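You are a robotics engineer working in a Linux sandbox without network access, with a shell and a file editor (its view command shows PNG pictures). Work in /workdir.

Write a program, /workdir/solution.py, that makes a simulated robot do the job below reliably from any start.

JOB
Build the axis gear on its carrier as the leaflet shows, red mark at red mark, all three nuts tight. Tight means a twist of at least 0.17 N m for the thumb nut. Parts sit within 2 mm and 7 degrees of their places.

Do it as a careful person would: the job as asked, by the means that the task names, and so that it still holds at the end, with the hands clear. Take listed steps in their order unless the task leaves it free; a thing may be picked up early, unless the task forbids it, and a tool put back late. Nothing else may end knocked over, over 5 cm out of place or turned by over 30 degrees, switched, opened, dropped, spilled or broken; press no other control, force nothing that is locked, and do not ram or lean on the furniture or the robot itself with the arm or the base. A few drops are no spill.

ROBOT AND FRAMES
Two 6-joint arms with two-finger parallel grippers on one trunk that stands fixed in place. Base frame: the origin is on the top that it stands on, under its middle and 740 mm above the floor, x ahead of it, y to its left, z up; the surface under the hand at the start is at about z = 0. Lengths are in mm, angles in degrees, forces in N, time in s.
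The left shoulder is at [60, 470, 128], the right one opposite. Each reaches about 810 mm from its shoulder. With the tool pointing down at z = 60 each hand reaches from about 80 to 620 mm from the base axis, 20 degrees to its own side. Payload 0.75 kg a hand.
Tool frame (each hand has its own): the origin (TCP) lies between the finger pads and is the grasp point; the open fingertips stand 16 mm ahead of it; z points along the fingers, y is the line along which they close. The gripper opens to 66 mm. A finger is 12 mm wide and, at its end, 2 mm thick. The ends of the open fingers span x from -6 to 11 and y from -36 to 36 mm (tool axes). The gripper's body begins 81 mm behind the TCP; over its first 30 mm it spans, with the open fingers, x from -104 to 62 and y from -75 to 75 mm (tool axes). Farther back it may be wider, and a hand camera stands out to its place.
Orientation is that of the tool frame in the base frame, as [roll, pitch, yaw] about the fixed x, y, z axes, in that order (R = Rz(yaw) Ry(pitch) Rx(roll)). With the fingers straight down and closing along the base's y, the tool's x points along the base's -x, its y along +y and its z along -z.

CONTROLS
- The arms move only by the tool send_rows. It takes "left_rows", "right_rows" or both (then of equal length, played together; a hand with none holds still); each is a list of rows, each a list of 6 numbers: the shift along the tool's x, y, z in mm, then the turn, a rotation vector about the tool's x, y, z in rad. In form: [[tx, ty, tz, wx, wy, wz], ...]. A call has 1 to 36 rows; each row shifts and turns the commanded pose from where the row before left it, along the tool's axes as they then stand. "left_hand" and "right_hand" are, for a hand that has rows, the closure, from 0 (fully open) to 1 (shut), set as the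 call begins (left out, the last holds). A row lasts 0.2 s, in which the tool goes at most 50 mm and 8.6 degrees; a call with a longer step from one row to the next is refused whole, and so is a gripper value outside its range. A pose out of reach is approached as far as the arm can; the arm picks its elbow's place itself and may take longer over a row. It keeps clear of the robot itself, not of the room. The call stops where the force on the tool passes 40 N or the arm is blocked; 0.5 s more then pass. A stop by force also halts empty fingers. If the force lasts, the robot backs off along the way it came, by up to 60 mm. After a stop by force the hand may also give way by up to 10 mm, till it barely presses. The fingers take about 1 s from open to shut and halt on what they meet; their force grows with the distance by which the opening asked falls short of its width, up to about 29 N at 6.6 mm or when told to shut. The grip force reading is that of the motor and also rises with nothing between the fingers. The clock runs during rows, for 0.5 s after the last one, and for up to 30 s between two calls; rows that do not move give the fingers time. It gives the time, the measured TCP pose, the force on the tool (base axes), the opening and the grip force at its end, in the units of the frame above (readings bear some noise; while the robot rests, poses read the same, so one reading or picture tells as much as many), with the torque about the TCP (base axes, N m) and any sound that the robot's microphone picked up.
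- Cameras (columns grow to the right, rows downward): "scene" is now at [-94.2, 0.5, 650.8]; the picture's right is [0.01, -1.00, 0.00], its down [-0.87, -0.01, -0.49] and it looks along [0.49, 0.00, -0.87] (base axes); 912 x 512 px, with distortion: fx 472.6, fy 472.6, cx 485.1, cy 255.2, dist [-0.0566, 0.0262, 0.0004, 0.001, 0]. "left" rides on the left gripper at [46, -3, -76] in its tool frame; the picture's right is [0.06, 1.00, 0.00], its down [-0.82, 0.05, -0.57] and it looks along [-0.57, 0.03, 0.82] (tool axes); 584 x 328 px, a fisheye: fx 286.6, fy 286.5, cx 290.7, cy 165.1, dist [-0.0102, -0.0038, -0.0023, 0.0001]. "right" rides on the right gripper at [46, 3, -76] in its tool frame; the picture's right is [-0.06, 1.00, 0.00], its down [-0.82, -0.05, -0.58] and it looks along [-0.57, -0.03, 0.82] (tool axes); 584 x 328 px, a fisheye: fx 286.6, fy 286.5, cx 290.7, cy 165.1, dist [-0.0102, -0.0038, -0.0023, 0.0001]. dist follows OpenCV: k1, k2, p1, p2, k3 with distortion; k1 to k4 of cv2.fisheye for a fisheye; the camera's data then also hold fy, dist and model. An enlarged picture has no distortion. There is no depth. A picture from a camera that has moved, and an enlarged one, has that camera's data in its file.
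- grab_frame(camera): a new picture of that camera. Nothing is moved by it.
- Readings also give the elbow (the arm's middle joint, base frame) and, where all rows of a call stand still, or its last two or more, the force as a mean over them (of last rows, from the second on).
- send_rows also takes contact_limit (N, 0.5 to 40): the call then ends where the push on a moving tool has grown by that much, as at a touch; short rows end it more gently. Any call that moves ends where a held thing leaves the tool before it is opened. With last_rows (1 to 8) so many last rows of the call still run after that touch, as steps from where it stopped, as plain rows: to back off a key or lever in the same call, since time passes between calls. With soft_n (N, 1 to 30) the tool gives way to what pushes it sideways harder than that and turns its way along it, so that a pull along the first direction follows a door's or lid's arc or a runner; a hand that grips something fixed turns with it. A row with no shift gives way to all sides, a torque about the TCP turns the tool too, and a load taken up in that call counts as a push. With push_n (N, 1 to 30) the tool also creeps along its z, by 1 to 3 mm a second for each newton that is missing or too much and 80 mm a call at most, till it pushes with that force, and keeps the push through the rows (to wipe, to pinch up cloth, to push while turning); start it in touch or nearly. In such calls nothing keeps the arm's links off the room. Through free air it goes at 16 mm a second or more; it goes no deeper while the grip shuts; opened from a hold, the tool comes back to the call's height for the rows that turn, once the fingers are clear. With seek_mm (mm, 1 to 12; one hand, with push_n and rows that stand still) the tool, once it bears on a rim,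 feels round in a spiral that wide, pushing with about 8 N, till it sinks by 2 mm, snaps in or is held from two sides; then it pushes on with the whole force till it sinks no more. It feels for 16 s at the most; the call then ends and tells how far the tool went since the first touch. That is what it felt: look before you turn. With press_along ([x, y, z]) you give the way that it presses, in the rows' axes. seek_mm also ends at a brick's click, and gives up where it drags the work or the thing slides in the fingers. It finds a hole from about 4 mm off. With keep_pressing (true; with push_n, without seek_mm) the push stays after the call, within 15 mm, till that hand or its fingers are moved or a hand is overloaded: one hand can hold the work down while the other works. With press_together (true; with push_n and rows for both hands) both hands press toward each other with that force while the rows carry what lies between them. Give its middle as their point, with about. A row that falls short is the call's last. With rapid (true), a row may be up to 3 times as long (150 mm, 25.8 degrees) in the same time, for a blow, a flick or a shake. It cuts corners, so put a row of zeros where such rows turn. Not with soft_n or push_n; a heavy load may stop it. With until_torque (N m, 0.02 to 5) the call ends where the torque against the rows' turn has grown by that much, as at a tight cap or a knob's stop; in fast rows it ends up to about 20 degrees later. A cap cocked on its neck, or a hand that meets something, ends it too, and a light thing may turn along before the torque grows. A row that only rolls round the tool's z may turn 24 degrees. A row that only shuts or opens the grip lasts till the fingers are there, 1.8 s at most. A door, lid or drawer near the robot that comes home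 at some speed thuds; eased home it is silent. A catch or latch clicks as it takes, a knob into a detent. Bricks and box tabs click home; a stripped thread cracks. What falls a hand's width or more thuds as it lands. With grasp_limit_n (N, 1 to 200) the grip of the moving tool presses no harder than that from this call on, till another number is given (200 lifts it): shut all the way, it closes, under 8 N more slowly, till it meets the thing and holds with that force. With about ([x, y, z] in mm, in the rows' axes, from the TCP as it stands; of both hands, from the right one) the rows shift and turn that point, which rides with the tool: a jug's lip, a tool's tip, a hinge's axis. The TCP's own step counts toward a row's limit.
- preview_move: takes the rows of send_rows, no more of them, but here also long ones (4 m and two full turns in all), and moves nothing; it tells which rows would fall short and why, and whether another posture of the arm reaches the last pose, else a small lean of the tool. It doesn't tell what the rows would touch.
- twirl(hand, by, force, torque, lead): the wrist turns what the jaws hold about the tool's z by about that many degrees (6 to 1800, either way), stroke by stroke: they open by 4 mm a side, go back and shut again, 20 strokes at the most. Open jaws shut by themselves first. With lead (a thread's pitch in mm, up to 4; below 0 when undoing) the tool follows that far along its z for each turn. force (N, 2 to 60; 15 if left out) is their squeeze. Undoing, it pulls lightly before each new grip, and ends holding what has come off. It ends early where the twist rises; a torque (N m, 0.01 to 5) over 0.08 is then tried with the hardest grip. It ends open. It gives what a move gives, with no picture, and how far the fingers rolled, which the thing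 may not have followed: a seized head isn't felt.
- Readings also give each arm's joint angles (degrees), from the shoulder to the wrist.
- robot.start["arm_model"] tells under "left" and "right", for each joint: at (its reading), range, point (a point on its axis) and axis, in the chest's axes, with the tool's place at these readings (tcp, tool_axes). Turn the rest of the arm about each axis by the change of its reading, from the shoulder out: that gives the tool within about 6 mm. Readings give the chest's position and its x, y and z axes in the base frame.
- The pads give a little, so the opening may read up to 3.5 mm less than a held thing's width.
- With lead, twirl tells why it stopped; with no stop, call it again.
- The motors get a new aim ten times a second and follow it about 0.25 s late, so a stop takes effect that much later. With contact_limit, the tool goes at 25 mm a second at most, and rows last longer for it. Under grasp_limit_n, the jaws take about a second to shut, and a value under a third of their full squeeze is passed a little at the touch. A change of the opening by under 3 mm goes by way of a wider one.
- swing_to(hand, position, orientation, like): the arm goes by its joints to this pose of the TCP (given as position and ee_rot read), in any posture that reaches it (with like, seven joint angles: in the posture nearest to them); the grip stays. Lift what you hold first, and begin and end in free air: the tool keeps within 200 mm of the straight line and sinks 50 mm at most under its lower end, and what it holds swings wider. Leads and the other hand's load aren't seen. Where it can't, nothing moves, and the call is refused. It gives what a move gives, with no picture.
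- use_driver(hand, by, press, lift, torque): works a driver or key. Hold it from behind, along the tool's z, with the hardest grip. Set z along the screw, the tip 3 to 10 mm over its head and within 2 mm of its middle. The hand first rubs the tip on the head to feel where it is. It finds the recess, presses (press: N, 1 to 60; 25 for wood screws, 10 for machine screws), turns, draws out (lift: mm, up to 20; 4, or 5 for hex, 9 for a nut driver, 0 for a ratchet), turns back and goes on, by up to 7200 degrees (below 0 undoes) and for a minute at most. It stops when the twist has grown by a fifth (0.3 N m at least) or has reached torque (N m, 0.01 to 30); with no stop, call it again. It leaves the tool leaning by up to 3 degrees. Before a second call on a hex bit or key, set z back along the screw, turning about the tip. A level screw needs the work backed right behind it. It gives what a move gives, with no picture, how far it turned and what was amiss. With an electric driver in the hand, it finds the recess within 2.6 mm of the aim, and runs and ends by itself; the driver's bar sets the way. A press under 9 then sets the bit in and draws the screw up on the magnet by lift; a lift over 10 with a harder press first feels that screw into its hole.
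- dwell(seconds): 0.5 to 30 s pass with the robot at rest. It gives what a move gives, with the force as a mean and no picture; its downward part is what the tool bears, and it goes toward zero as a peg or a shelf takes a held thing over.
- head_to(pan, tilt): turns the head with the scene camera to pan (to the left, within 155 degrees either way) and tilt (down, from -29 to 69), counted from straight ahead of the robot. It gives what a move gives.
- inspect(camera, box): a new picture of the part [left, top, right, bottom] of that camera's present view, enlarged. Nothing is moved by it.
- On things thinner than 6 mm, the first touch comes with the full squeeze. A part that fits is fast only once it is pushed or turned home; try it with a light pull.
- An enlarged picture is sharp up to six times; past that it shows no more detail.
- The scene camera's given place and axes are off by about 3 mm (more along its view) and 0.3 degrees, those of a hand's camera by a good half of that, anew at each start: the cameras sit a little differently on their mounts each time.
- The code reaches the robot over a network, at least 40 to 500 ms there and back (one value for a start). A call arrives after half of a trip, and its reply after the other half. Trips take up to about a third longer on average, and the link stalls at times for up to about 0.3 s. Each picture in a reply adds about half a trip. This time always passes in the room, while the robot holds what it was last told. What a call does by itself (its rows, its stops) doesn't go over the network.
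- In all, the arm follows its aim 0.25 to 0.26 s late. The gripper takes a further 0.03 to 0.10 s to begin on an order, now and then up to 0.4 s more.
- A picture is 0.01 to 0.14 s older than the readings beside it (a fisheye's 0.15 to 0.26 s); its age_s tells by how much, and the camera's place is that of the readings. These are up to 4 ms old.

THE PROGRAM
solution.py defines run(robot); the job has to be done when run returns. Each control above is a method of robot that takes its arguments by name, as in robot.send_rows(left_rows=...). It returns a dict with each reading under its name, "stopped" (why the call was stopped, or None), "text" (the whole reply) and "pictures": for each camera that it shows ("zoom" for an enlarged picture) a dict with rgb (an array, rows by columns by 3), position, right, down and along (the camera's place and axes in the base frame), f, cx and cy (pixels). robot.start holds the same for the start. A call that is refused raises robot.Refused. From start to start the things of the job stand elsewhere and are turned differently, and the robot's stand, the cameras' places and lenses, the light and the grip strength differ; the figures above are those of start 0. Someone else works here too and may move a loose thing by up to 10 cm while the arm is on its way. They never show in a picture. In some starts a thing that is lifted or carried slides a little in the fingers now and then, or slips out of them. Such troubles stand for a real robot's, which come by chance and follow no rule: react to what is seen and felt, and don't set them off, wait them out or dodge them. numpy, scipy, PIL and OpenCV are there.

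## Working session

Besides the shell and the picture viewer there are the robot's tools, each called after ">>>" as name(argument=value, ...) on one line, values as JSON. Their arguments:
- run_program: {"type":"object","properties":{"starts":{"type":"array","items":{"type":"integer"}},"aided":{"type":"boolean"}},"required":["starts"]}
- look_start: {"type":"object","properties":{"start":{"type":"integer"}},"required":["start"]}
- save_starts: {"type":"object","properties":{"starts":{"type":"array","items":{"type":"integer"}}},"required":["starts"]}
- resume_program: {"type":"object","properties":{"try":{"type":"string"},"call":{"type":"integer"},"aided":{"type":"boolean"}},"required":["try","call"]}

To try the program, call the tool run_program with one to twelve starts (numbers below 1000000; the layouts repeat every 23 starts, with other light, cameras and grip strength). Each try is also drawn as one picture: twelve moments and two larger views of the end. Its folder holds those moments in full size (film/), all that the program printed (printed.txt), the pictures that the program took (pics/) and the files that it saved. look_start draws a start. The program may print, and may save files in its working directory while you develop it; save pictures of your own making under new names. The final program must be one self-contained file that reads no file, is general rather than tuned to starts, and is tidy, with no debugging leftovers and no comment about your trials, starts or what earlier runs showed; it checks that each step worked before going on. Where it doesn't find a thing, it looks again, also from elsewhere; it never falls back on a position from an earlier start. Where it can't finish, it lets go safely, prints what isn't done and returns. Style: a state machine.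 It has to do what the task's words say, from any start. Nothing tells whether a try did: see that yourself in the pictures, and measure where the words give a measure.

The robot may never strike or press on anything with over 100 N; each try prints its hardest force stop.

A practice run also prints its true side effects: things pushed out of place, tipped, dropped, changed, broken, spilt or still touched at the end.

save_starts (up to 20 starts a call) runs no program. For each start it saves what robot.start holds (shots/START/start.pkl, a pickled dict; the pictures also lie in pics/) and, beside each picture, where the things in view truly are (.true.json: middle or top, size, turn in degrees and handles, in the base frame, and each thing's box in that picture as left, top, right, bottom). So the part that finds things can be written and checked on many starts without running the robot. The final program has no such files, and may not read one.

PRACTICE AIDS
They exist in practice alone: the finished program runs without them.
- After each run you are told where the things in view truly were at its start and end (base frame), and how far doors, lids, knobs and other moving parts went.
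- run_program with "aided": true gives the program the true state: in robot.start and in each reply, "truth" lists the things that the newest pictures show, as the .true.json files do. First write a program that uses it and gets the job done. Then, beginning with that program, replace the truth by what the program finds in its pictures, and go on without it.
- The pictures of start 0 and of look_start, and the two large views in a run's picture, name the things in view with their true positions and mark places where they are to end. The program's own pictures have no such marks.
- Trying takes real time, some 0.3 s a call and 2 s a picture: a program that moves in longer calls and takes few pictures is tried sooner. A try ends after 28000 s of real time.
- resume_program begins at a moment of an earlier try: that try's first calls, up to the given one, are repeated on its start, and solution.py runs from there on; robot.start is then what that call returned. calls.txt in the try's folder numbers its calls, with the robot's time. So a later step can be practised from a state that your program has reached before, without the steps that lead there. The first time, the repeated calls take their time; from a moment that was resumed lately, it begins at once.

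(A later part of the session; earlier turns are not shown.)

```bash
cd /workdir; cat src/h_job.py
```

```text
# ---------------------------------------------------------------- the job

PATIENCE = 10

# How far from its seat a part may be measured: aside, in height and in turn.
PLAY = {RING: (2, 3, 1.3), GOLD_CAM: (2, 3, 20), BLACK_CAM: (2, 3, 20), BLUE_DISC: (2, 2.5, 3), RED_DISC: (2, 2.5, 3),
        SLEEVE: (2, 3, 180), PIN: (3, 5, 180), COVER: (2, 2.5, 6.5), NUT: (2, 1.5, 180)}
LEAD, STROKE = 1.25, 155.0
SNUG, TIGHT = 0.12, 0.17
NUT_GRIP_Z = NUT_Z + NUT.height - 8 + TIP
LOOKOUTS = level(grid(210, 490, 145) + [310, 0])


def viewpoint(place, distance, yaw, lean):
    """A tool pose from which the hand camera looks at the place."""
    return nudge(tool_pose(place, yaw, lean), [0.5 * distance, 0, -0.866 * distance, 0, 0, 0])


def parking(arm):
    return tool_pose(arm.shoulder + heading(5 * arm.sign) * 300 + UP * 85, 5 * arm.sign)


class Job:
    """The state machine. Each state is a method that returns the next one.

    While a part is in the hand, held is its pose in the tool frame. Seen is the base's pose as the arm at work sees it.
    """

    def __init__(self, robot):
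        self.robot, self.room = robot, Room()
        self.arms = [Arm(robot, side) for side in SHOULDERS]
        self.steps = list(STEPS)
        self.plan = self.held = self.seen = None
        self.at_seat, self.troubles, self.rise = False, 0, 0.0
        self.strokes, self.thread, self.twists, self.idle_twists = 0, 0.0, [], [0.09]

    def run(self, state):
        while state:
            try:
                state = state()
            except (Trouble, self.robot.Refused) as trouble:
                print('trouble:', trouble)
                self.troubles += 1
                state = self.recover if self.troubles < PATIENCE + 4 else self.let_go if state != self.let_go else None

    @property
    def arm(self):
        return self.plan.arm

    @property
    def kind(self):
        return self.plan.part.kind

    # moving

    def outside(self, arm):
        """Points on the hand and on what it holds."""
        points = hand_points(round(max(arm.width, JAW * (1 - arm.closure)) + 2))
        if self.held is None or arm is not self.arm:
            return points
        part = self.kind.shape.points
        return np.vstack([points, carry(self.held, part[::len(part) // 150 + 1])])

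    def travel(self, arm, goal):
        """Takes the hand up, across and down to the goal. A part is eased off its place first."""
        arm.bound, arm.parked = goal, False
        loaded = self.held is not None and arm is self.arm
        start = arm.pose_at(arm.aim)
        ease = (45 if norm(start[:2, 3] - self.room.base.place[:2]) < 90 else 12) * loaded + 20 * (not arm.on_track)
        start = reachable_height(arm, start, start[2, 3] + ease)
        poses = route(arm, start, goal, self.outside(arm), self.room.posts(self.plan.part if loaded else None))
        first = arm.path([start], 8.0) if ease else []
        if not arm.on_track:
            arm.go(first or [arm.aim])
            arm.regain_track()
            first = []
        heavy = loaded and self.kind is RING
        arm.forget(20.0 if heavy else DOUBT)
        arm.go(first + arm.path(poses, 35.0 if heavy else 50.0 if loaded else 70.0, *first[-1:]))

    def park(self, but=None):
        for arm in self.arms:
            if arm is not but and not arm.parked:
                self.travel(arm, parking(arm))
                arm.parked = True

    def settle(self, goal, rise, point, tolerance):
        """Comes down on the goal, and again till the tool's point stops within the tolerance of it or meets something."""
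        arm = self.arm
        for _ in range(3):
            arm.go(arm.swoop(goal, rise, max(8.0, rise / 5)))
            shift = arm.miss(point)
            if shift[2] > 2 and arm.push > 12:
                break
            arm.mend()
            if norm(shift) < tolerance:
                break

    def wind(self, roll, **limit):
        """Turns the nut up to that roll of the wrist, following the thread. Gives the twist beyond the wrist's friction."""
        arm = self.arm
        sink = LEAD * (roll - arm.roll) / 360
        path = [arm.aim] * 3 * (arm.closure < 1) + arm.stroke(roll, sink)
        arm.open_to(0)
        self.thread = max(0.0, self.thread - sink)
        if not arm.follow(path, dragging=False, **limit):
            return SNUG
        if arm.width < self.plan.grip.width / 2:
            raise Trouble('the thumb nut is not between the fingers')
        return arm.twist - np.median(self.idle_twists)

    def rolled_aside(self):
        """Whether the hand has rolled round the knob, as it does once that stands fast."""
        return norm(self.arm.miss(PIVOT)[:2]) > 4.5

    def take_new_grip(self):
        """Opens the hand and rolls it back, hopping over the cover's hub."""
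        arm, pivot = self.arm, carry(self.seen, np.r_[self.steps[0][1][:2], NUT_GRIP_Z + self.thread])
        self.strokes += 1
        if self.strokes > 18:
            raise Trouble('the thumb nut does not come tight')
        arm.open_to(32)
        if not arm.on_track:
            arm.go([arm.aim] + arm.path([raised(arm.pose_at(arm.aim), 16)], 8.0))
            arm.regain_track()
        for attempt in range(4):
            arm.go([arm.aim] + arm.hop(pivot, -STROKE), dragging=False)
            miss = arm.miss(PIVOT)
            if miss[2] < 6 or attempt:
                arm.mend()
            if norm(miss[:2]) < 2.8 and -4 < miss[2] < 3:
                break

    # measuring

    def seat(self):
        """The pose of the present step's seat; the pins' seats go with the ring."""
        kind, place = self.steps[0]
        if kind is PIN:
            return self.room.built[0].T @ frame(place - UP * SEAT_Z)
        return self.room.base.T @ frame(place)

    def on_its_stud(self, part):
        return part.kind is NUT and norm(part.place[:2] - self.seat()[:2, 3]) < 3

    def grasp_pose(self):
        return self.plan.part.T @ self.plan.taking @ self.plan.grip.T

    def assembly_bodies(self):
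        return [(shape, self.seen @ pose) for shape, pose in self.room.assembly()]

    def measure_assembly(self, view, T):
        """Finds the assembly in a view that also shows the part at T."""
        fit = Fit([view], self.room.assembly(), self.seen, [2, 2, 1.5, 0.4, 0.4, 1], [(self.kind.shape, T)], (2, 1, 0.5, 0.25))
        self.seen = fit.T

    def find(self):
        """Measures the loose part with the hand camera. Tells whether it is there."""
        part, kind = self.plan.part, self.kind
        view = self.arm.look(part.middle, max(kind.radius, kind.height / 2) + 14)
        if kind in SHINY_RODS:
            view.colours = close_colours(view)
            T = streak(view, kind, part.T)
            if T is not None:
                part.T = T
                return True
        shifts = np.vstack([spots(10, 0.8) + UP * z for z in (-3, 0, 3, 7, 10)[:3 + 2 * (part.place[2] > 2)]])
        poses = spun(part.T, (0, -4, 4, -8, 8) if kind.period else [0])
        fit = best_fit(view, kind, poses, shifts, [3, 3, 2, 0.2, 0.2, 6], self.room.screens(part.place, 60, part))
        if fit.share > 0.3:
            part.T = upright(fit.T)
        if self.on_its_stud(part):
            self.measure_assembly(view, part.T)
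            self.thread = (inv(self.seen) @ part.T)[2, 3] - NUT_Z
        return fit.share > 0.3

    def study(self, others):
        """Measures the held part, which may have slid between the pads. Gives the view if the part is seen."""
        arm, kind = self.arm, self.kind
        T = arm.pose @ self.held
        view = arm.look(carry(T, UP * kind.height / 4), max(kind.radius + 12, 52))
        pivot, T = arm.pose @ frame(PAD), arm.pose @ self.held
        poses = [nudge(pivot, [0, 0, 0, roll, pitch, 0]) @ inv(pivot) @ T for pitch in sorted(range(-15, 16, 3), key=abs)
                 for roll in ((0, -2, 2, -4, 4) if kind is RING else [0])]
        slides = np.vstack([spots(12 - 4 * abs(y), 1) + UP * y for y in (-1.5, -0.7, 0, 0.7, 1.5)]) @ arm.pose[:3, [0, 2, 1]].T
        fit = best_fit(view, kind, poses, slides, [2, 2, 2, 3, 3, 4], others, 2.0)
        if fit.share > 0.45:
            arm.off_centre += 0.4 * np.clip(carry(inv(arm.pose) @ fit.T @ self.plan.grip.T, PAD)[1], -2, 2)
        if fit.share > 0.2:
            self.held = inv(arm.pose) @ fit.T
        return view if fit.share > 0.13 else None

    def take_aim(self):
        """Measures the held part and the assembly in one picture. A pin is aimed by its hole, as the ring may have turned."""
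        view = self.study(self.assembly_bodies())
        if view is None:
            raise Trouble(f'the {self.kind.name} is not seen in the hand')
        T = self.arm.pose @ self.held
        self.measure_assembly(view, T)
        if self.kind is PIN:
            seat = self.seen @ inv(self.room.base.T) @ self.seat()
            fit = best_fit(view, HOLE, [seat], spots(3, 1), [1, 1, 0, 0, 0, 0], self.assembly_bodies()[2:] + [(PIN.shape, T)], 8.0)
            if fit.share > 0.45 and fit.count > 18:
                self.seen = fit.T @ inv(seat) @ self.seen

    def over_the_stud(self):
        """Whether the held nut has come down on its stud. If so, thread is how far it has yet to go."""
        self.take_aim()
        off = (inv(self.seen) @ self.arm.pose @ self.held)[:3, 3] - self.steps[0][1]
        self.thread = off[2]
        return norm(off[:2]) < 1.3 and off[2] < STUD_Z - NUT_Z + 0.5

    def tool_for(self, height, aside=MIDDLE):
        """The tool's pose that holds the part over its seat, with its underside at that height."""
        goal = inv(self.room.base.T) @ self.plan.goal
        goal[2, 3] = height
        T = frame(aside) @ self.seen @ goal
        if not self.kind.period:
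            T = T @ frame(yaw=yaw_of(self.plan.grip.T @ self.held))
        return T @ inv(self.held)

    def find_at_seat(self):
        """A list with the pose of the part that was let go on or over its seat; empty if it is not seen there."""
        kind, base = self.kind, self.room.base.T
        view = self.arm.look(carry(self.plan.goal, UP * kind.height), max(kind.radius + 12, 52))
        seat = inv(base) @ self.plan.goal
        self.measure_assembly(view, self.seen @ seat)
        shifts = np.vstack([spots(3, 1) + UP * z for z in range(int(ENTRY[kind] - seat[2, 3]) + 3)])
        poses = spun(self.seen @ seat, (0, -3, 3, -6, 6, -10, 10) if kind.period else [0])
        fit = best_fit(view, kind, poses, shifts, [1, 1, 2, 1, 1, 4], self.assembly_bodies())
        T = fit.T
        if kind is RING:
            marked, plainness = turned_to_mark([view], T)
            T = marked if plainness > 0.3 else T
        return [base @ inv(self.seen) @ T] if fit.share > 0.42 else []

    def sits_well(self, T):
        off = np.abs(step_between(self.plan.goal, T))
        return (np.array([norm(off[:2]), off[2], off[5]]) < PLAY[self.kind]).all()

    # states

    def begin(self):
        for arm in self.arms[::-1]:
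            arm.regain_track()
            arm.go(arm.path([parking(arm)], 70.0))
            arm.parked = True
        self.robot.head_to(pan=0, tilt=62)
        return self.survey

    def survey(self):
        """Finds the things on the table with the scene camera."""
        self.park()
        self.robot.dwell(seconds=0.5)
        whole = View(self.robot.grab_frame(camera='scene')['pictures']['scene'])
        boxes = [whole.box(place, 0.17 * norm(place - whole.T[:3, 3]), 1.78) for place in Survey.TILES]
        tiles = [View(self.robot.inspect(camera='scene', box=box)['pictures']['zoom']) for box in boxes]
        survey = Survey(self.room, whole, tiles)
        survey.find_parts([kind for kind, _ in self.steps])
        survey.find_strangers()
        for arm in self.arms:
            arm.wall = self.room.sides[arm.side]
        return self.calibrate

    def calibrate(self):
        """Shows the base to each hand camera from several sides, to learn where the hand truly is."""
        base = self.room.base
        for arm in [arm for arm in self.arms[::-1] if len(arm.sightings) < 2]:
            self.park(but=arm)
            out = bearing(base.place - arm.shoulder)
            for swing, lean in ((-65, 20), (-5, 5), (10, 28), (40, 10), (80, 25)):
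                T = viewpoint(base.place + UP * 30, 135, out + swing * arm.sign, lean)
                if awkwardness(arm, T, JAW, self.room.posts(), 0, 30) < 12:
                    self.travel(arm, T)
                    view = arm.look(base.place + UP * 30, 125)
                    reach = 8 if arm.sightings else 36
                    for _, start in sweep(view, BASE.body, spun(base.T, range(-6, 7, 3)), spots(reach, 2.5), 2.5):
                        fit = Fit([view], BASE.body, start, [9, 9, 9, 5, 5, 5], widths=(4, 3, 2, 1, 0.5, 0.25))
                        if fit.share > 0.4:
                            arm.calibrate(view, fit.T, base.T)
        return self.search

    def search(self):
        """If the next part is not yet found, looks for it with the hand cameras, first near where a part was last seen."""
        room, kind = self.room, self.steps[0][0]
        last = (self.plan.part if self.plan else room.base).place * [1, 1, 0]
        for place in [last, *sorted(LOOKOUTS, key=lambda place: norm(place - last))]:
            if any(part.kind.part is kind and not any(map(part.matches, room.mirages)) for part in room.loose):
                break
            arm = min(self.arms, key=lambda arm: norm(place - arm.shoulder))
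            out = bearing(place - arm.shoulder)
            poses = [viewpoint(place, 150, out + swing, lean) for lean in (0, 20, -20) for swing in (0, 60, -60)]
            T = next((T for T in poses if awkwardness(arm, T, JAW, room.posts(), 0, 30) < 8), None)
            if T is not None:
                self.park(but=arm)
                arm.open_to(JAW)
                self.travel(arm, T)
                Glance(room, arm.look(place, 115)).find_part(kind)
        return self.choose

    def choose(self):
        """Plans the next carry. A part that sits badly on the base comes first."""
        if not self.steps or self.troubles >= PATIENCE:
            return self.finish
        room, kind, seat = self.room, self.steps[0][0], self.seat()
        parts = [thing for thing in room.loose if thing.kind.part is kind]
        parts = [thing for thing in parts if room.on_base(thing)] or parts
        for part in sorted(parts, key=lambda thing: (thing.kind in FALLEN, norm(thing.place - seat[:3, 3]))):
            plan = plan_carry(room, self.arms, part, seat, detour=not self.on_its_stud(part))
            if plan:
                self.plan = plan
                return self.approach
        room.mirages += parts
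        self.troubles += 1
        raise Trouble(f'no {kind.name} can be taken')

    def approach(self):
        arm, part, grip, room = self.arm, self.plan.part, self.plan.grip, self.room
        self.park(but=arm)
        self.seen, self.strokes, self.twists = room.base.T, 0, []
        arm.open_to(grip.opening)
        rise = free_rise(self.grasp_pose(), hand_points(grip.opening), room.posts(), grip.depth + 16)
        self.travel(arm, raised(self.grasp_pose(), rise))
        if not self.find():
            room.mirages.append(part)
            room.loose.remove(part)
            raise Trouble(f'the {part.kind.name} is not where it was')
        return self.grasp

    def grasp(self):
        arm, plan = self.arm, self.plan
        grip, part = plan.grip, plan.part
        rise = free_rise(self.grasp_pose(), hand_points(grip.opening), self.room.posts(), grip.depth + 10)
        self.settle(self.grasp_pose(), rise, PAD, 2.0)
        held = inv(arm.pose) @ part.T @ plan.taking
        held[1, 3] = inv(grip.T)[1, 3]
        arm.grip(0)
        if not -4.5 < arm.width - grip.width < 2:
            raise Trouble(f'the grip missed the {part.kind.name}')
        self.held = held
        return self.set_down if plan.rest else self.screw if self.on_its_stud(part) else self.bring

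    def bring(self):
        goal = self.tool_for(ENTRY[self.kind])
        self.rise = free_rise(goal, self.outside(self.arm), self.room.posts(self.plan.part), 20)
        self.travel(self.arm, raised(goal, self.rise))
        self.at_seat = True
        self.take_aim()
        return self.insert

    def insert(self):
        """Lowers the part into its seat. Where it meets a rim, it is lifted and tried again a little aside."""
        arm, kind = self.arm, self.kind
        aside, aimed = MIDDLE, 0
        for attempt in range(10):
            if not aimed:
                self.settle(self.tool_for(ENTRY[kind] + 4), self.rise - 4, self.held[:3, 3], 1.5)
                self.take_aim()
                aside, aimed = MIDDLE, 3
            search = heading(137 * attempt) * 0.55 * np.sqrt(max(0, attempt - 1))
            arm.go(arm.swoop(self.tool_for(ENTRY[kind], aside + search), self.rise, 7.0, beyond=5))
            shift = arm.miss(self.held[:3, 3])
            if kind is NUT and self.over_the_stud():
                return self.screw
            if kind is NUT or shift[2] > 2.5:
                aside, aimed = aside - 0.5 * (aside + shift) * [1, 1, 0], aimed - 1
                continue
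            arm.go(arm.path([self.tool_for(LET_GO[kind] + self.plan.grip.early - 1, aside)], 6.0))
            if arm.miss(self.held[:3, 3])[2] < 4:
                return self.release
            aimed = 0
        raise Trouble(f'the {kind.name} does not go in')

    def screw(self):
        """Runs the nut down by strokes of the wrist, the last ones in steps, till the twist rises."""
        arm = self.arm
        self.held, self.at_seat, arm.doubt = None, True, 8.0
        while True:
            if self.thread > 2:
                twist = self.wind(STROKE, until_torque=SNUG)
            else:
                twist = self.wind(min(STROKE, arm.roll + 45))
            if twist >= SNUG or self.rolled_aside():
                return self.tighten
            self.idle_twists.append(arm.twist)
            if arm.roll > STROKE - 10:
                self.take_new_grip()

    def tighten(self):
        """With a new grip, turns on in short steps till the twist rises, and by one step more, in which the pads slip."""
        self.take_new_grip()
        twists = []
        for roll in np.arange(20, 150, 20) - STROKE:
            twists.append(self.wind(roll))
            if max(twists[:-1], default=0) > SNUG or self.rolled_aside() or not self.arm.on_track:
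                break
        if max(twists) < SNUG and not self.rolled_aside():
            return self.screw
        self.twists.append(max(twists))
        rounds = 2 if max(self.twists) > TIGHT + 0.02 else 4
        return self.tighten if len(self.twists) < rounds else self.release

    def release(self):
        arm = self.arm
        arm.grip(self.plan.grip.width + 7)
        self.held = None
        here = arm.pose_at(arm.aim)
        arm.forget()
        arm.go(arm.path([reachable_height(arm, here, max(125, here[2, 3] + 25))], 22.0))
        return self.check

    def check(self):
        """Measures the part on its seat, from other sides too if need be. One that sits badly is taken again."""
        arm, room, part, goal = self.arm, self.room, self.plan.part, self.plan.goal
        self.at_seat = False
        top, out = carry(goal, UP * self.kind.height), bearing(goal[:3, 3] - arm.shoulder)
        sides = [viewpoint(top, 125, out + swing, 15) for swing in (0, 60, -60)]
        sights = self.find_at_seat()
        for side in sorted(sides, key=lambda T: T[:3, 0] @ arm.pose[:3, 0]):
            if len(sights) < 2 and not any(map(self.sits_well, sights)) and awkwardness(arm, side, JAW, room.posts(), 0, 30) < 20:
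                self.travel(arm, side)
                sights += self.find_at_seat()
        if not sights:
            room.loose.remove(part)
            raise Trouble(f'the {part.kind.name} is not on its seat')
        T = sights[-1]
        if not self.sits_well(T) or (part.kind is NUT and max(self.twists, default=0) < TIGHT):
            print(f'trouble: the {part.kind.name} sits badly')
            part.T = upright(T)
            self.troubles += 1
            return self.choose
        part.T = upright(T, goal[2, 3])
        room.loose.remove(part)
        room.built.append(part)
        self.steps.pop(0)
        self.troubles = 0
        for arm in self.arms:
            arm.mishaps = []
        return self.choose

    def set_down(self):
        """Stands the part on the table, for the other hand or for a better grip."""
        arm, plan, room = self.arm, self.plan, self.room
        goal = plan.goal @ plan.grip.T
        rise = free_rise(goal, self.outside(arm), room.posts(plan.part), 22)
        self.travel(arm, raised(goal, rise))
        self.study([])
        if awkwardness(arm, plan.goal @ inv(self.held), plan.grip.opening, room.posts(plan.part), 0, 8) < BRUSHING:
            goal = plan.goal @ inv(self.held)
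        arm.go(arm.swoop(goal, rise, 7.0, beyond=1.5))
        self.held = None
        arm.grip(plan.grip.opening)
        room.loose = [plan.rest if thing is plan.part else thing for thing in room.loose]
        arm.go(arm.path([raised(goal, rise + 6)], 12.0))
        return self.choose

    def recover(self):
        """Gets the hand empty and clear, and finds out how things stand."""
        plan, room = self.plan, self.room
        if room.base is None:
            return self.begin
        for arm in self.arms:
            arm.mishaps += [arm.bound] * (not arm.parked)
        if plan is None:
            return self.survey
        if self.held is not None and plan.arm.width > plan.grip.width / 2:
            self.at_seat = False
            home = Plan(plan.arm, plan.part, plan.grip, plan.taking, plan.part.T @ plan.taking, 0, plan.part)
            way = (0, plan.arm, plan.grip, plan.taking)
            self.plan = plan_relay(room, self.arms, plan.part, self.seat(), [way], plan.part.kind) or home
            return self.set_down
        if self.at_seat:
            return self.release
        self.held = None
        plan.arm.grip(plan.grip.opening)
        return self.survey

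    def let_go(self):
        """The last resort: sets down what is held right where the hand is, and rises."""
        if self.plan:
            arm = self.arm
            if self.held is not None:
                arm.play([[*(arm.read[2, :3] * -5), 0, 0, 0]] * 36, contact_limit=8)
            arm.grip(self.plan.grip.opening)
            arm.play([[*(arm.read[2, :3] * 10), 0, 0, 0]] * 6)

    def finish(self):
        self.park()


def run(robot):
    job = Job(robot)
    job.run(job.begin)
    if job.steps:
        print('not done:', ', '.join(kind.name for kind, _ in job.steps))
    else:
        print('done: all parts are seated and the nuts are tight')
```

```bash
cd /workdir; cat src/d_pictures.py src/g_plan.py
```

```text
# ---------------------------------------------------------------- pictures

EDGE = 3.0


class View:
    """A picture with its lens and the pose (T) that its camera is taken to have."""

    def __init__(self, picture):
        self.rgb = np.ascontiguousarray(picture['rgb'])
        self.size = np.array(self.rgb.shape[1::-1])
        self.focal = np.array([picture['f'], picture.get('fy', picture['f'])], float)
        self.centre = np.array([picture['cx'], picture['cy']], float)
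        self.model, self.dist = picture.get('model'), picture.get('dist')
        axes = np.array([picture['right'], picture['down'], picture['along']], float).T
        self.T = frame(picture['position'], Rotation.from_matrix(axes).as_matrix())
        self.covered = np.zeros(self.rgb.shape[:2], np.uint8)

    @functools.lru_cache(5)
    def tone(self):
        return np.sqrt(self.rgb.astype(np.float32) + 6) * 16

    def project(self, points):
        p = carry(inv(self.T), points)
        if self.model == 'fisheye':
            r = np.maximum(norm(p[..., :2]), 1e-9)
            a = np.arctan2(r, p[..., 2])
            xy = p[..., :2] * (a * np.polyval(np.r_[self.dist[::-1], 1], a * a) / r)[..., None]
        else:
            xy = p[..., :2] / np.maximum(p[..., 2:], 1e-3)
            if self.model is not None:
                k1, k2, p1, p2, k3 = self.dist
                x, y = xy[..., 0], xy[..., 1]
                r = x * x + y * y
                xy = np.stack([x * k + 2 * p1 * x * y + p2 * (r + 2 * x * x),
                               y * k + p1 * (r + 2 * y * y) + 2 * p2 * x * y], -1)
        return xy * self.focal + self.centre

    def cover(self, points):
        """Blanks the hull of these points out of the picture."""
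        hull = cv2.convexHull(np.clip(self.project(points), -3000, 3000).astype(np.int32))
        cv2.fillConvexPoly(self.covered, hull, 255)

    def inside(self, pixels, margin=3):
        ok = ((pixels > margin) & (pixels < self.size - 1 - margin)).all(-1)
        ok &= self.sample(pixels, self.covered) == 0
        if self.model == 'fisheye':
            ok &= norm((pixels - self.centre) / self.focal) < 0.98
        return ok

    def box(self, place, radius, aspect=1.0):
        """The box to enlarge so as to see a ball of that radius."""
        half = np.clip(radius * self.focal[0] / norm(place - self.T[:3, 3]), 24, self.size[1] / 2) * np.array([aspect, 1])
        middle = np.clip(self.project(np.asarray(place, float)), half, self.size - half)
        return [float(v) for v in np.r_[middle - half, middle + half]]

    @staticmethod
    def sample(pixels, image, blend=cv2.INTER_LINEAR):
        count = pixels.size // 2
        rows = np.zeros((count // 1024 + 1, 1024, 2), np.float32)
        rows.reshape(-1, 2)[:count] = pixels.reshape(-1, 2)
        out = cv2.remap(image, rows, None, blend, borderMode=cv2.BORDER_REPLICATE)
        return out.reshape(-1, *image.shape[2:])[:count].reshape(pixels.shape[:-1] + image.shape[2:])

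    def in_sight(self, points, bodies):
        """Which of the points none of the bodies (shape, pose) hides."""
        seen = np.ones(len(points), bool)
        for shape, pose in bodies:
            back = inv(pose)
            seen[seen] = ~shape.hides(carry(back, points[seen]), carry(back, self.T[:3, 3]))
        return seen

    def visible_edges(self, bodies, T, others=(), anywhere=False):
        """Edge points and directions, in the frame T, of bodies (shape, pose in T) that nothing hides."""
        placed = [(shape, T @ pose) for shape, pose in bodies]
        eye = self.T[:3, 3]
        points, tangents = [], []
        for shape, pose in placed:
            p, t = shape.edges(carry(inv(pose), eye))
            points.append(carry(pose, p))
            tangents.append(t @ pose[:3, :3].T)
        points, tangents = np.vstack(points), np.vstack(tangents)
        keep = np.flatnonzero(self.inside(self.project(points)) | anywhere)
        keep = keep[self.in_sight(points[keep], placed + list(others))]
        return carry(inv(T), points[keep]), tangents[keep] @ T[:3, :3]

    def across(self, points, tangents):
        """Pixels of edge points and the picture's directions along and across them."""
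        pixels = self.project(points)
        along = unit(self.project(points + 0.05 * tangents) - pixels)
        return pixels, along, along[..., ::-1] * [1, -1]

    def profiles(self, points, tangents, reach):
        """Edge strength on a line across each edge point, for whole pixels from -reach to reach."""
        pixels, along, normal = self.across(points, tangents)
        s = np.arange(-reach - 2, reach + 3)
        grid = (pixels[:, None, None] + normal[:, None, None] * s[:, None, None]
                + along[:, None, None] * np.array([-2, -1, 0, 1, 2])[:, None])
        line = self.sample(grid, self.tone()).mean(2)
        slope = (2 * (line[:, 3:-1] - line[:, 1:-3]) + line[:, 4:] - line[:, :-4]) / 8
        return pixels, normal, norm(slope)

    @functools.lru_cache(6)
    def grain(self, sigma):
        """For each pixel, how clearly an edge runs by and which way (as the doubled angle of its normal)."""
        smooth = cv2.GaussianBlur(self.tone(), (0, 0), sigma)
        gx, gy = (cv2.Sobel(smooth, cv2.CV_32F, *order) * (max(1.0, sigma) / 8) for order in ((1, 0), (0, 1)))
        xx, yy, xy = (cv2.transform(a * b, np.ones((1, 3))) for a, b in ((gx, gx), (gy, gy), (gx, gy)))
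        return cv2.GaussianBlur(np.dstack([xx - yy, 2 * xy]) / (xx + yy + EDGE ** 2)[..., None], (0, 0), sigma)


def spots(reach, cell):
    """Level shifts on a grid within the reach."""
    line = np.arange(-(reach // cell), reach // cell + 1) * cell
    shifts = np.stack(np.meshgrid(line, line, [0.0]), -1).reshape(-1, 3)
    return shifts[norm(shifts) <= reach]


def spun(T, yaws):
    """T turned about the upright by each of the yaws."""
    return [frame(T[:3, 3], turn(UP * yaw) @ T[:3, :3]) for yaw in yaws]


def sweep(view, bodies, poses, shifts, cell, others=(), count=1, apart=6.0, in_part=False):
    """The best of the poses, each tried at all the shifts, with their scores. In part, what is out of view does not count."""
    blur = cell * view.focal[0] / norm(poses[0][:3, 3] + shifts.mean(0) - view.T[:3, 3])
    field = view.grain(round(max(2.0, 1.2 * blur)) / 3)
    scores = np.zeros((len(poses), len(shifts)))
    for pose, score in zip(poses, scores):
        points, tangents = view.visible_edges(bodies, frame(shifts.mean(0)) @ pose, others, anywhere=True)
        stride = len(points) // 160 + 1
        points, tangents = carry(pose, points[::stride]), tangents[::stride] @ pose[:3, :3].T
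        for first in range(0, len(shifts) * (len(points) > 0), 250):
            pixels, _, normal = view.across(points + shifts[first:first + 250, None], tangents)
            a, b = np.moveaxis(view.sample(pixels, field), -1, 0)
            x, y = np.moveaxis(normal, -1, 0)
            seen = view.inside(pixels)
            score[first:first + 250] = ((a * (x * x - y * y) + b * 2 * x * y) * seen).mean(1) / (seen.mean(1) + 0.1) ** in_part
    best, found = scores.max(0), []
    while len(found) < count and best.max() > 0:
        k = best.argmax()
        found.append((best[k], frame(shifts[k]) @ poses[scores[:, k].argmax()]))
        best[norm(shifts - shifts[k]) < apart] = 0
    return found


def nearest_edges(strength, width):
    """For each profile the offset and the clearness of its best peak near the middle."""
    reach = strength.shape[1] // 2
    a, b, c = strength[:, :-2], strength[:, 1:-1], strength[:, 2:]
    s = np.arange(1 - reach, reach)
    clear = b * b / (b * b + EDGE ** 2) * ((b >= a) & (b > c))
    best = (clear * b ** 0.3 * np.exp(-0.5 * (s / width[:, None]) ** 2)).argmax(1)
    k = np.arange(len(best))
    a, b, c = a[k, best], b[k, best], c[k, best]
    return s[best] + np.clip(0.5 * (a - c) / np.minimum(a - 2 * b + c, -1e-6), -0.5, 0.5), clear[k, best]


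class Fit:
    """The pose T of some bodies that lays their edges on those of the views."""

    def __init__(self, views, bodies, start, spread, others=(), widths=(2.0, 1.0, 0.5, 0.25), prior=None):
        T, prior = start, start if prior is None else prior
        hold = np.diag(1 / np.maximum(np.asarray(spread, float), 1e-3) ** 2)
        self.T, self.share, self.count, self.info = T, 0.0, 0, hold
        for width in widths:
            seen = [(view, *view.visible_edges(bodies, T, others)) for view in views]
            seen = [item for item in seen if len(item[1]) > 3]
            if not seen:
                return
            for _ in range(3):
                J, r, clear, tolerance = map(np.concatenate, zip(*(self.match(*item, T, width) for item in seen)))
                step, offset = np.zeros(6), step_between(prior, T)
                for _ in range(4):
                    agree = clear / (1 + ((r - J @ step) / tolerance) ** 2) ** 2
                    w = agree / (2 * tolerance) ** 2
                    self.info = J.T @ (J * w[:, None]) + hold
                    step = np.linalg.solve(self.info, J.T @ (w * r) - hold @ offset)
                T = nudge(T, step)
        self.T, self.share, self.count = T, float(agree.mean()), len(agree)

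    @staticmethod
    def match(view, points, tangents, T, width):
        world = carry(T, points)
        scale = view.focal[0] / norm(world - view.T[:3, 3])
        width = np.maximum(width * scale, 1.0)
        pixels, normal, strength = view.profiles(world, tangents @ T[:3, :3].T, int(2 * width.max()) + 2)
        offset, clear = nearest_edges(strength, width)
        J = np.stack([((view.project(carry(nudge(T, d), points)) - pixels) * normal).sum(1) / 0.01
                      for d in np.eye(6) * 0.01], 1)
        return J, offset, clear, width * 0.8


def best_fit(view, kind, poses, shifts, spread, others, trust=1.0):
    """The best fit of a part, begun from the first and likeliest of the poses, and from what a near and a wide sweep find."""
    spread = np.array(spread) * [1, 1, 1, 1, 1, bool(kind.period)]
    starts = poses[:1]
    for some_poses, some_shifts, count in ((poses[:3], shifts[norm(shifts) < 4.5], 2), (poses, shifts, 5)):
        starts += [T for _, T in sweep(view, kind.body, some_poses, some_shifts, 1, others, count, 2.2, in_part=True)]
    fits = [Fit([view], kind.body, T, spread, others, (1.5, 0.7, 0.3, 0.2)) for T in starts]
    return max(fits, key=lambda fit: fit.share - trust * norm(step_between(poses[0], fit.T).reshape(2, 3)) @ [0.007, 0.004])
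# ---------------------------------------------------------------- grips and ways

TIP = FINGER[0, 0]
PAD = np.array([4.5, 0, TIP - 5])
CRUISE = 64.0
BRUSHING = 40.0
TURRET_GUARD = 129.0
PALM = np.vstack([level(grid(28, 73, 15) + [-2, 0], -69), level(grid(10, 22, 12) + [52, 0], -65),
                  level(grid(35, 45, 18) + [-69, 0], -81), level(resample(rectangle(90, 76) + [-15, 0], 20)[0], -105)]
                 + [level(circle(55, count=16), z) for z in (-150, -200, -240)])


@functools.lru_cache(None)
def hand_points(opening):
    """Points on the outside of the hand, in the tool frame."""
    sections = [finger_section(z, side, opening) for z in (TIP, 10, 4, -3, -10, -18, -27, -36, -46, -57) for side in (-1, 1)]
    return np.vstack([PALM] + sections + [level(resample(section[:, :2], 7, 4)[0], section[0, 2]) for section in sections])


def clearance(points, posts, far=30.0):
    """The least distance of the points from the posts."""
    low, high = points.min(0) - far, points.max(0) + far
    posts = posts[((posts[:, :2] + posts[:, 2:3] > low[:2]) & (posts[:, :2] - posts[:, 2:3] < high[:2])).all(1)
                  & (posts[:, 3] > low[2])]
    points = points[points[:, 2] < posts[:, 3].max(initial=-far) + far]
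    beside = norm(points[:, None, :2] - posts[:, :2]) - posts[:, 2]
    above = points[:, 2:] - posts[:, 3]
    return np.where((beside > 0) & (above > 0), np.hypot(beside, above), np.maximum(beside, above)).min(initial=far)


class Grip:
    """A way to hold a part: the tool's pose T in the part's frame, with the fingertips depth below its top.

    Where the fingers would be in the way at the seat, the part is let go that much early.
    """

    def __init__(self, kind, width, opening, depth, point=MIDDLE, yaw=0, lean=0, pad=4.5, early=0, weakness=0):
        self.width, self.opening, self.lean, self.depth = width, opening, lean, depth
        self.early, self.weakness = early, weakness
        T = tool_pose(MIDDLE, yaw, lean)
        tips = carry(T, finger_section(TIP, 1, 0))[:, 2].min()
        self.T = frame(np.r_[(point - carry(T, [pad, 0, TIP - depth / 2]))[:2], kind.height - depth - tips], T[:3, :3])


def rod_grips(kind, width, depth, along):
    """Grips for a lying rod: steep ones that can stand it up, and others that only move it."""
    return ([Grip(kind, width, width + 13, depth, heading(0) * along, 180 * (lean > 0), lean) for lean in STEEP_LEANS]
            + [Grip(kind, width, width + 8, depth - 2, heading(0) * x, yaw, lean)
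               for x in {0, along * 1.8} for yaw in (0, 180) for lean in LEANS[:7]]
            + [Grip(kind, kind.part.height, kind.part.height + 10, depth - 1, MIDDLE, yaw, lean)
               for yaw in (90, 270) for lean in LEANS[:7]])


LEANS = (0, -10, 10, -20, 20, -30, 30, -40, 40)
STEEP_LEANS = (-25, -33, -41, 42, 50)
GRIPS = {
    RING: [Grip(RING, 26.1, 36, 19, heading(a) * 54.4, a + side, lean, early=10)
           for a in range(5, 360, 10) for side in (-90, 90) for lean in LEANS[:3]]
    + [Grip(RING, 5, 14, 10, heading(a) * 65, a + side, lean, weakness=30)
       for a in range(0, 360, 30) for side in (-90, 90) for lean in LEANS[:5]],
    SLEEVE: [Grip(SLEEVE, 13.9, 25, 14, lean=lean, pad=4) for lean in LEANS],
    PIN: [Grip(PIN, 11.9, 23, 15, lean=lean, pad=4) for lean in LEANS],
    COVER: [Grip(COVER, 22, 34, 12, yaw=yaw, lean=lean) for yaw in range(0, 120, 20) for lean in LEANS],
    NUT: [Grip(NUT, 21.8, 33, 10, lean=lean, pad=4) for lean in LEANS],
    **{cam: [Grip(cam, 25.6, 37, 7.5, yaw=yaw, lean=lean) for yaw in range(0, 360, 30) for lean in LEANS]
       for cam in (GOLD_CAM, BLACK_CAM)},
    **{disc: [Grip(disc, 31, 42, 7.5, heading(0) * 14, yaw, lean) for yaw in (0, 180) for lean in LEANS[:7]]
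       + [Grip(disc, 9, 18, 7.5, heading(30) * 24.2, 30, lean, weakness=12) for lean in LEANS]
       for disc in (BLUE_DISC, RED_DISC)},
    LYING_SLEEVE: rod_grips(LYING_SLEEVE, 13.9, 12, 6),
    LYING_PIN: rod_grips(LYING_PIN, 11.9, 10.5, 9),
    LYING_NUT: rod_grips(LYING_NUT, 21.8, 18, 8),
    SLANTING_NUT: rod_grips(SLANTING_NUT, 21.8, 19, 7.5),
    INVERTED_NUT: [Grip(INVERTED_NUT, 13.9, 30, 13, lean=lean) for lean in STEEP_LEANS + LEANS[:3]]}

# Heights over the base of a part's underside: where it first meets something, and where it is let go.
ENTRY = {RING: BOSS_Z + 1.3, GOLD_CAM: SHAFT_Z, BLACK_CAM: SHAFT_Z, BLUE_DISC: BOSS_Z + 10, RED_DISC: BOSS_Z + 20,
         SLEEVE: STUD_Z, PIN: BOSS_Z + 20, COVER: STUD_Z, NUT: STUD_Z}
LET_GO = {RING: SEAT_Z, GOLD_CAM: 59, BLACK_CAM: 59, BLUE_DISC: BOSS_Z, RED_DISC: BOSS_Z + 10,
          SLEEVE: BOSS_Z + 5, PIN: SEAT_Z + 6, COVER: COVER_Z, NUT: STUD_Z - 4}


def turns(kind):
    """The turns about its axis that leave a part the same."""
    return [frame(yaw=a) for a in np.arange(0, 360, 360 if kind is RING else kind.period or 15)]


def awkwardness(arm, T, opening, posts, top, wanted):
    """What speaks against bringing the tool down to T from the height top: infinite if it cannot be done."""
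    if abs(T[2, 1]) > 0.2 or T[2, 2] > -0.3:
        return np.inf
    q, above = arm.joints_for(T), arm.joints_for(raised(T, max(top - T[2, 3], 40)))
    if q is None or above is None or abs(q[5]) > 158:
        return np.inf
    room, palm = clearance(carry(T, hand_points(opening)), posts), carry(T, PALM)[:, 2].min() - 4
    turret = norm(arm.forward(q)[:2, 3] - arm.shoulder[:2]) - TURRET_GUARD
    if room < -3 or palm < 1 or turret < 0:
        return np.inf
    pole = norm(np.linspace(arm.shoulder, carry(T, -HAND_LENGTH * UP), 30)[:, :2]).min()
    cramp = 16 * max(0, 1 - min(room, palm) / wanted) ** 2 + BRUSHING * (room < 1)
    cramp += (max(0, 100 - pole) / 8) ** 2 + (max(0, 12 - turret) / 3) ** 2
    strikes = sum(norm(P[:2, 3] - T[:2, 3]) < 20 and norm(step_between(P, T)[3:]) < 22 for P in arm.mishaps)
    return cramp + 10 * strikes ** 2 + (max(0, 55 - above[2]) / 15) ** 2 + (q[3] / 25) ** 2 + (q[5] / 200) ** 2


class Plan:
    """One carry of a part: by which arm and grip, with which turn of it, and to which pose.

    A relay ends on the table, where the part is then the thing rest.
    """

    def __init__(self, arm, part, grip, taking, goal, cost, rest=None):
        self.arm, self.part, self.grip, self.taking = arm, part, grip, taking
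        self.goal, self.cost, self.rest = goal, cost, rest


def cheapest(plans):
    return min((plan for plan in plans if plan and plan.cost < np.inf), key=lambda plan: plan.cost, default=None)


def best_pose(arm, grip, poses, opening, posts, top, wanted):
    """The least awkward of the part's poses for that grip, with its cost."""
    return min(((awkwardness(arm, T @ grip.T, opening, posts, top, wanted), T) for T in poses), key=lambda option: option[0])


def pickups(room, arms, part):
    """Every arm and grip that can take the part, with the cost and the turn, the cheapest first."""
    posts, found = room.posts(part), []
    poses = [part.T @ turned for turned in turns(part.kind)]
    for arm in arms:
        for grip in GRIPS[part.kind]:
            cost, T = best_pose(arm, grip, poses, grip.opening, posts, part.place[2] + 70, 8)
            if cost < np.inf:
                found.append((cost + grip.weakness + (grip.lean / 20) ** 2, arm, grip, inv(part.T) @ T))
    return sorted(found, key=lambda way: way[0])


def plan_fitting(room, part, seat, ways):
    """The best carry of the part straight to its seat, or None."""
    kind, posts, plans = part.kind, room.posts(part), []
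    poses = [raised(seat, LET_GO[kind] - seat[2, 3]) @ turned for turned in turns(kind)]
    for cost, arm, grip, taking in ways:
        if not (kind is NUT and grip.lean):
            early = [raised(T, grip.early) for T in poses]
            more, T = best_pose(arm, grip, early, grip.width + 5, posts, 105 + grip.T[2, 3], 5)
            reach = norm(seat[:2, 3] - arm.shoulder[:2])
            more += (grip.lean / 15) ** 2 + (reach / 400) ** 2 + (kind is NUT) * (max(0, reach - 530) / 8) ** 2
            plans.append(Plan(arm, part, grip, taking, raised(T, seat[2, 3] - T[2, 3]), cost + more))
    return cheapest(plans)


def plan_relay(room, arms, part, seat, ways, state):
    """The best carry of the part to a free spot, where it rests in that state and the work can go on; or None."""
    kind, posts = part.kind, room.posts(part)
    fitter = min(arms, key=lambda arm: norm(seat[:3, 3] - arm.shoulder))
    places = level(grid(150, 330, 20) + [270, 0])
    free = np.array([(norm(posts[:, :2] - place[:2]) - posts[:, 2]).min() for place in places]) - state.radius
    rolls = turns(kind) if state is kind else turns(kind.part)
    plans = []
    for cost, arm, grip, taking in ways[:6]:
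        reach = np.array([norm(places - other.shoulder) for other in (arm, fitter)])
        strain = ((np.maximum(reach - 430, 0) / 60) ** 2 + (np.maximum(280 - reach, 0) / 12) ** 2).sum(0)
        merit = strain + (np.maximum(45 - free, 0) / 12) ** 2 + np.where(free < 12, np.inf, 0)
        for _ in range(8 if kind in FALLEN else 3):
            k = merit.argmin()
            outward = bearing(places[k] - arm.shoulder)
            for yaw in range(0, 360 if state is RING else int(state.period), 45) or [0]:
                rest = Thing(state, frame(places[k], yaw=outward + yaw))
                poses = [rest.T @ (turned if state is kind else state.pose @ turned @ inv(kind.pose)) for turned in rolls]
                more, T = best_pose(arm, grip, poses, grip.opening, posts, 70, 8)
                more += merit[k] + (state in FALLEN) * (wrap(yaw) / 40) ** 2
                plans.append(Plan(arm, part, grip, taking, T, cost + more, rest))
            merit[norm(places - places[k]) < 50] = np.inf
    done = []
    for plan in sorted((plan for plan in plans if plan.cost < np.inf), key=lambda plan: plan.cost)[:12]:
        with room.moved(part, plan.rest):
            onward = plan_carry(room, arms, plan.rest, seat, detour=state is not kind)
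        if onward:
            plan.cost += 4 + onward.cost
            done.append(plan)
        if len(done) == (1 if state in FALLEN else 3):
            break
    return cheapest(done)


def plan_carry(room, arms, part, seat, detour=True):
    """The best next carry of the part, or None. A detour only brings it to a handier place."""
    kind, ways = part.kind, pickups(room, arms, part)
    if kind in FALLEN:
        plan = plan_relay(room, arms, part, seat, [way for way in ways if way[2].lean in STEEP_LEANS], kind.righted)
    else:
        plan = plan_fitting(room, part, seat, ways)
    if detour and (plan is None or plan.cost > (45 if kind in FALLEN else 14)):
        return cheapest([plan, plan_relay(room, arms, part, seat, ways, kind)])
    return plan


def reachable_height(arm, T, height):
    """T raised to that height, or as near to it as the arm reaches."""
    for rise in np.arange(height - T[2, 3], 0, -10):
        if arm.joints_for(raised(T, rise)) is not None:
            return raised(T, rise)
    return T


def clear_of_pole(T):
    """T, brought forward if it is near the pole of the robot's head."""
    return frame([max(0, np.sqrt(max(0, 170 ** 2 - T[1, 3] ** 2)) - T[0, 3]), 0, 0]) @ T


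def route(arm, start, goal, points, posts):
    """Poses that lead the hand, whose outside the points are, up, across and down to the goal."""
    if norm(goal[:2, 3] - start[:2, 3]) < 8 and norm(step_between(start, goal)[3:]) < 8:
        return [goal]
    best = (2.0, None)
    hub = tool_pose([290, -170 * arm.sign, 0], 50 * arm.sign)
    floors = [max(T[2, 3], T[2, 3] + CRUISE - carry(T, points)[:, 2].min()) for T in (start, goal)]
    rises = sorted(((a, b) for a in (0, 25, 50, 90, 140) for b in (0, 25, 50, 90, 140)), key=sum)
    for vias in ([], [hub]):
        for rise in rises:
            first, last = (reachable_height(arm, T, floor + more) for T, floor, more in zip((start, goal), floors, rise))
            poses = [first, clear_of_pole(first), *(raised(T, max(floors) + max(rise)) for T in vias), clear_of_pole(last), last]
            poses = [T for T in poses if arm.joints_for(T) is not None]
            corners, room = [arm.joints_for(T) for T in poses], 14.0
            for q in (q for a, b in zip(corners, corners[1:]) for q in arm.line(a, b, 25.0)):
                room = min(room, clearance(carry(arm.pose_at(q), points), posts, 14.0) * arm.allows(q))
                if room < best[0] + 1:
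                    break
            else:
                best = room, poses + [goal]
                if room >= 13:
                    return best[1]
    if best[1] is None:
        raise Trouble('no free way leads there')
    return best[1]


def free_rise(T, points, posts, least):
    """How far above T the hand is free to sway."""
    low = posts[posts[:, 3] < 150]
    return next(rise for rise in np.arange(least, least + 300, 4) if clearance(carry(raised(T, rise), points), low, 9.0) > 8)
```

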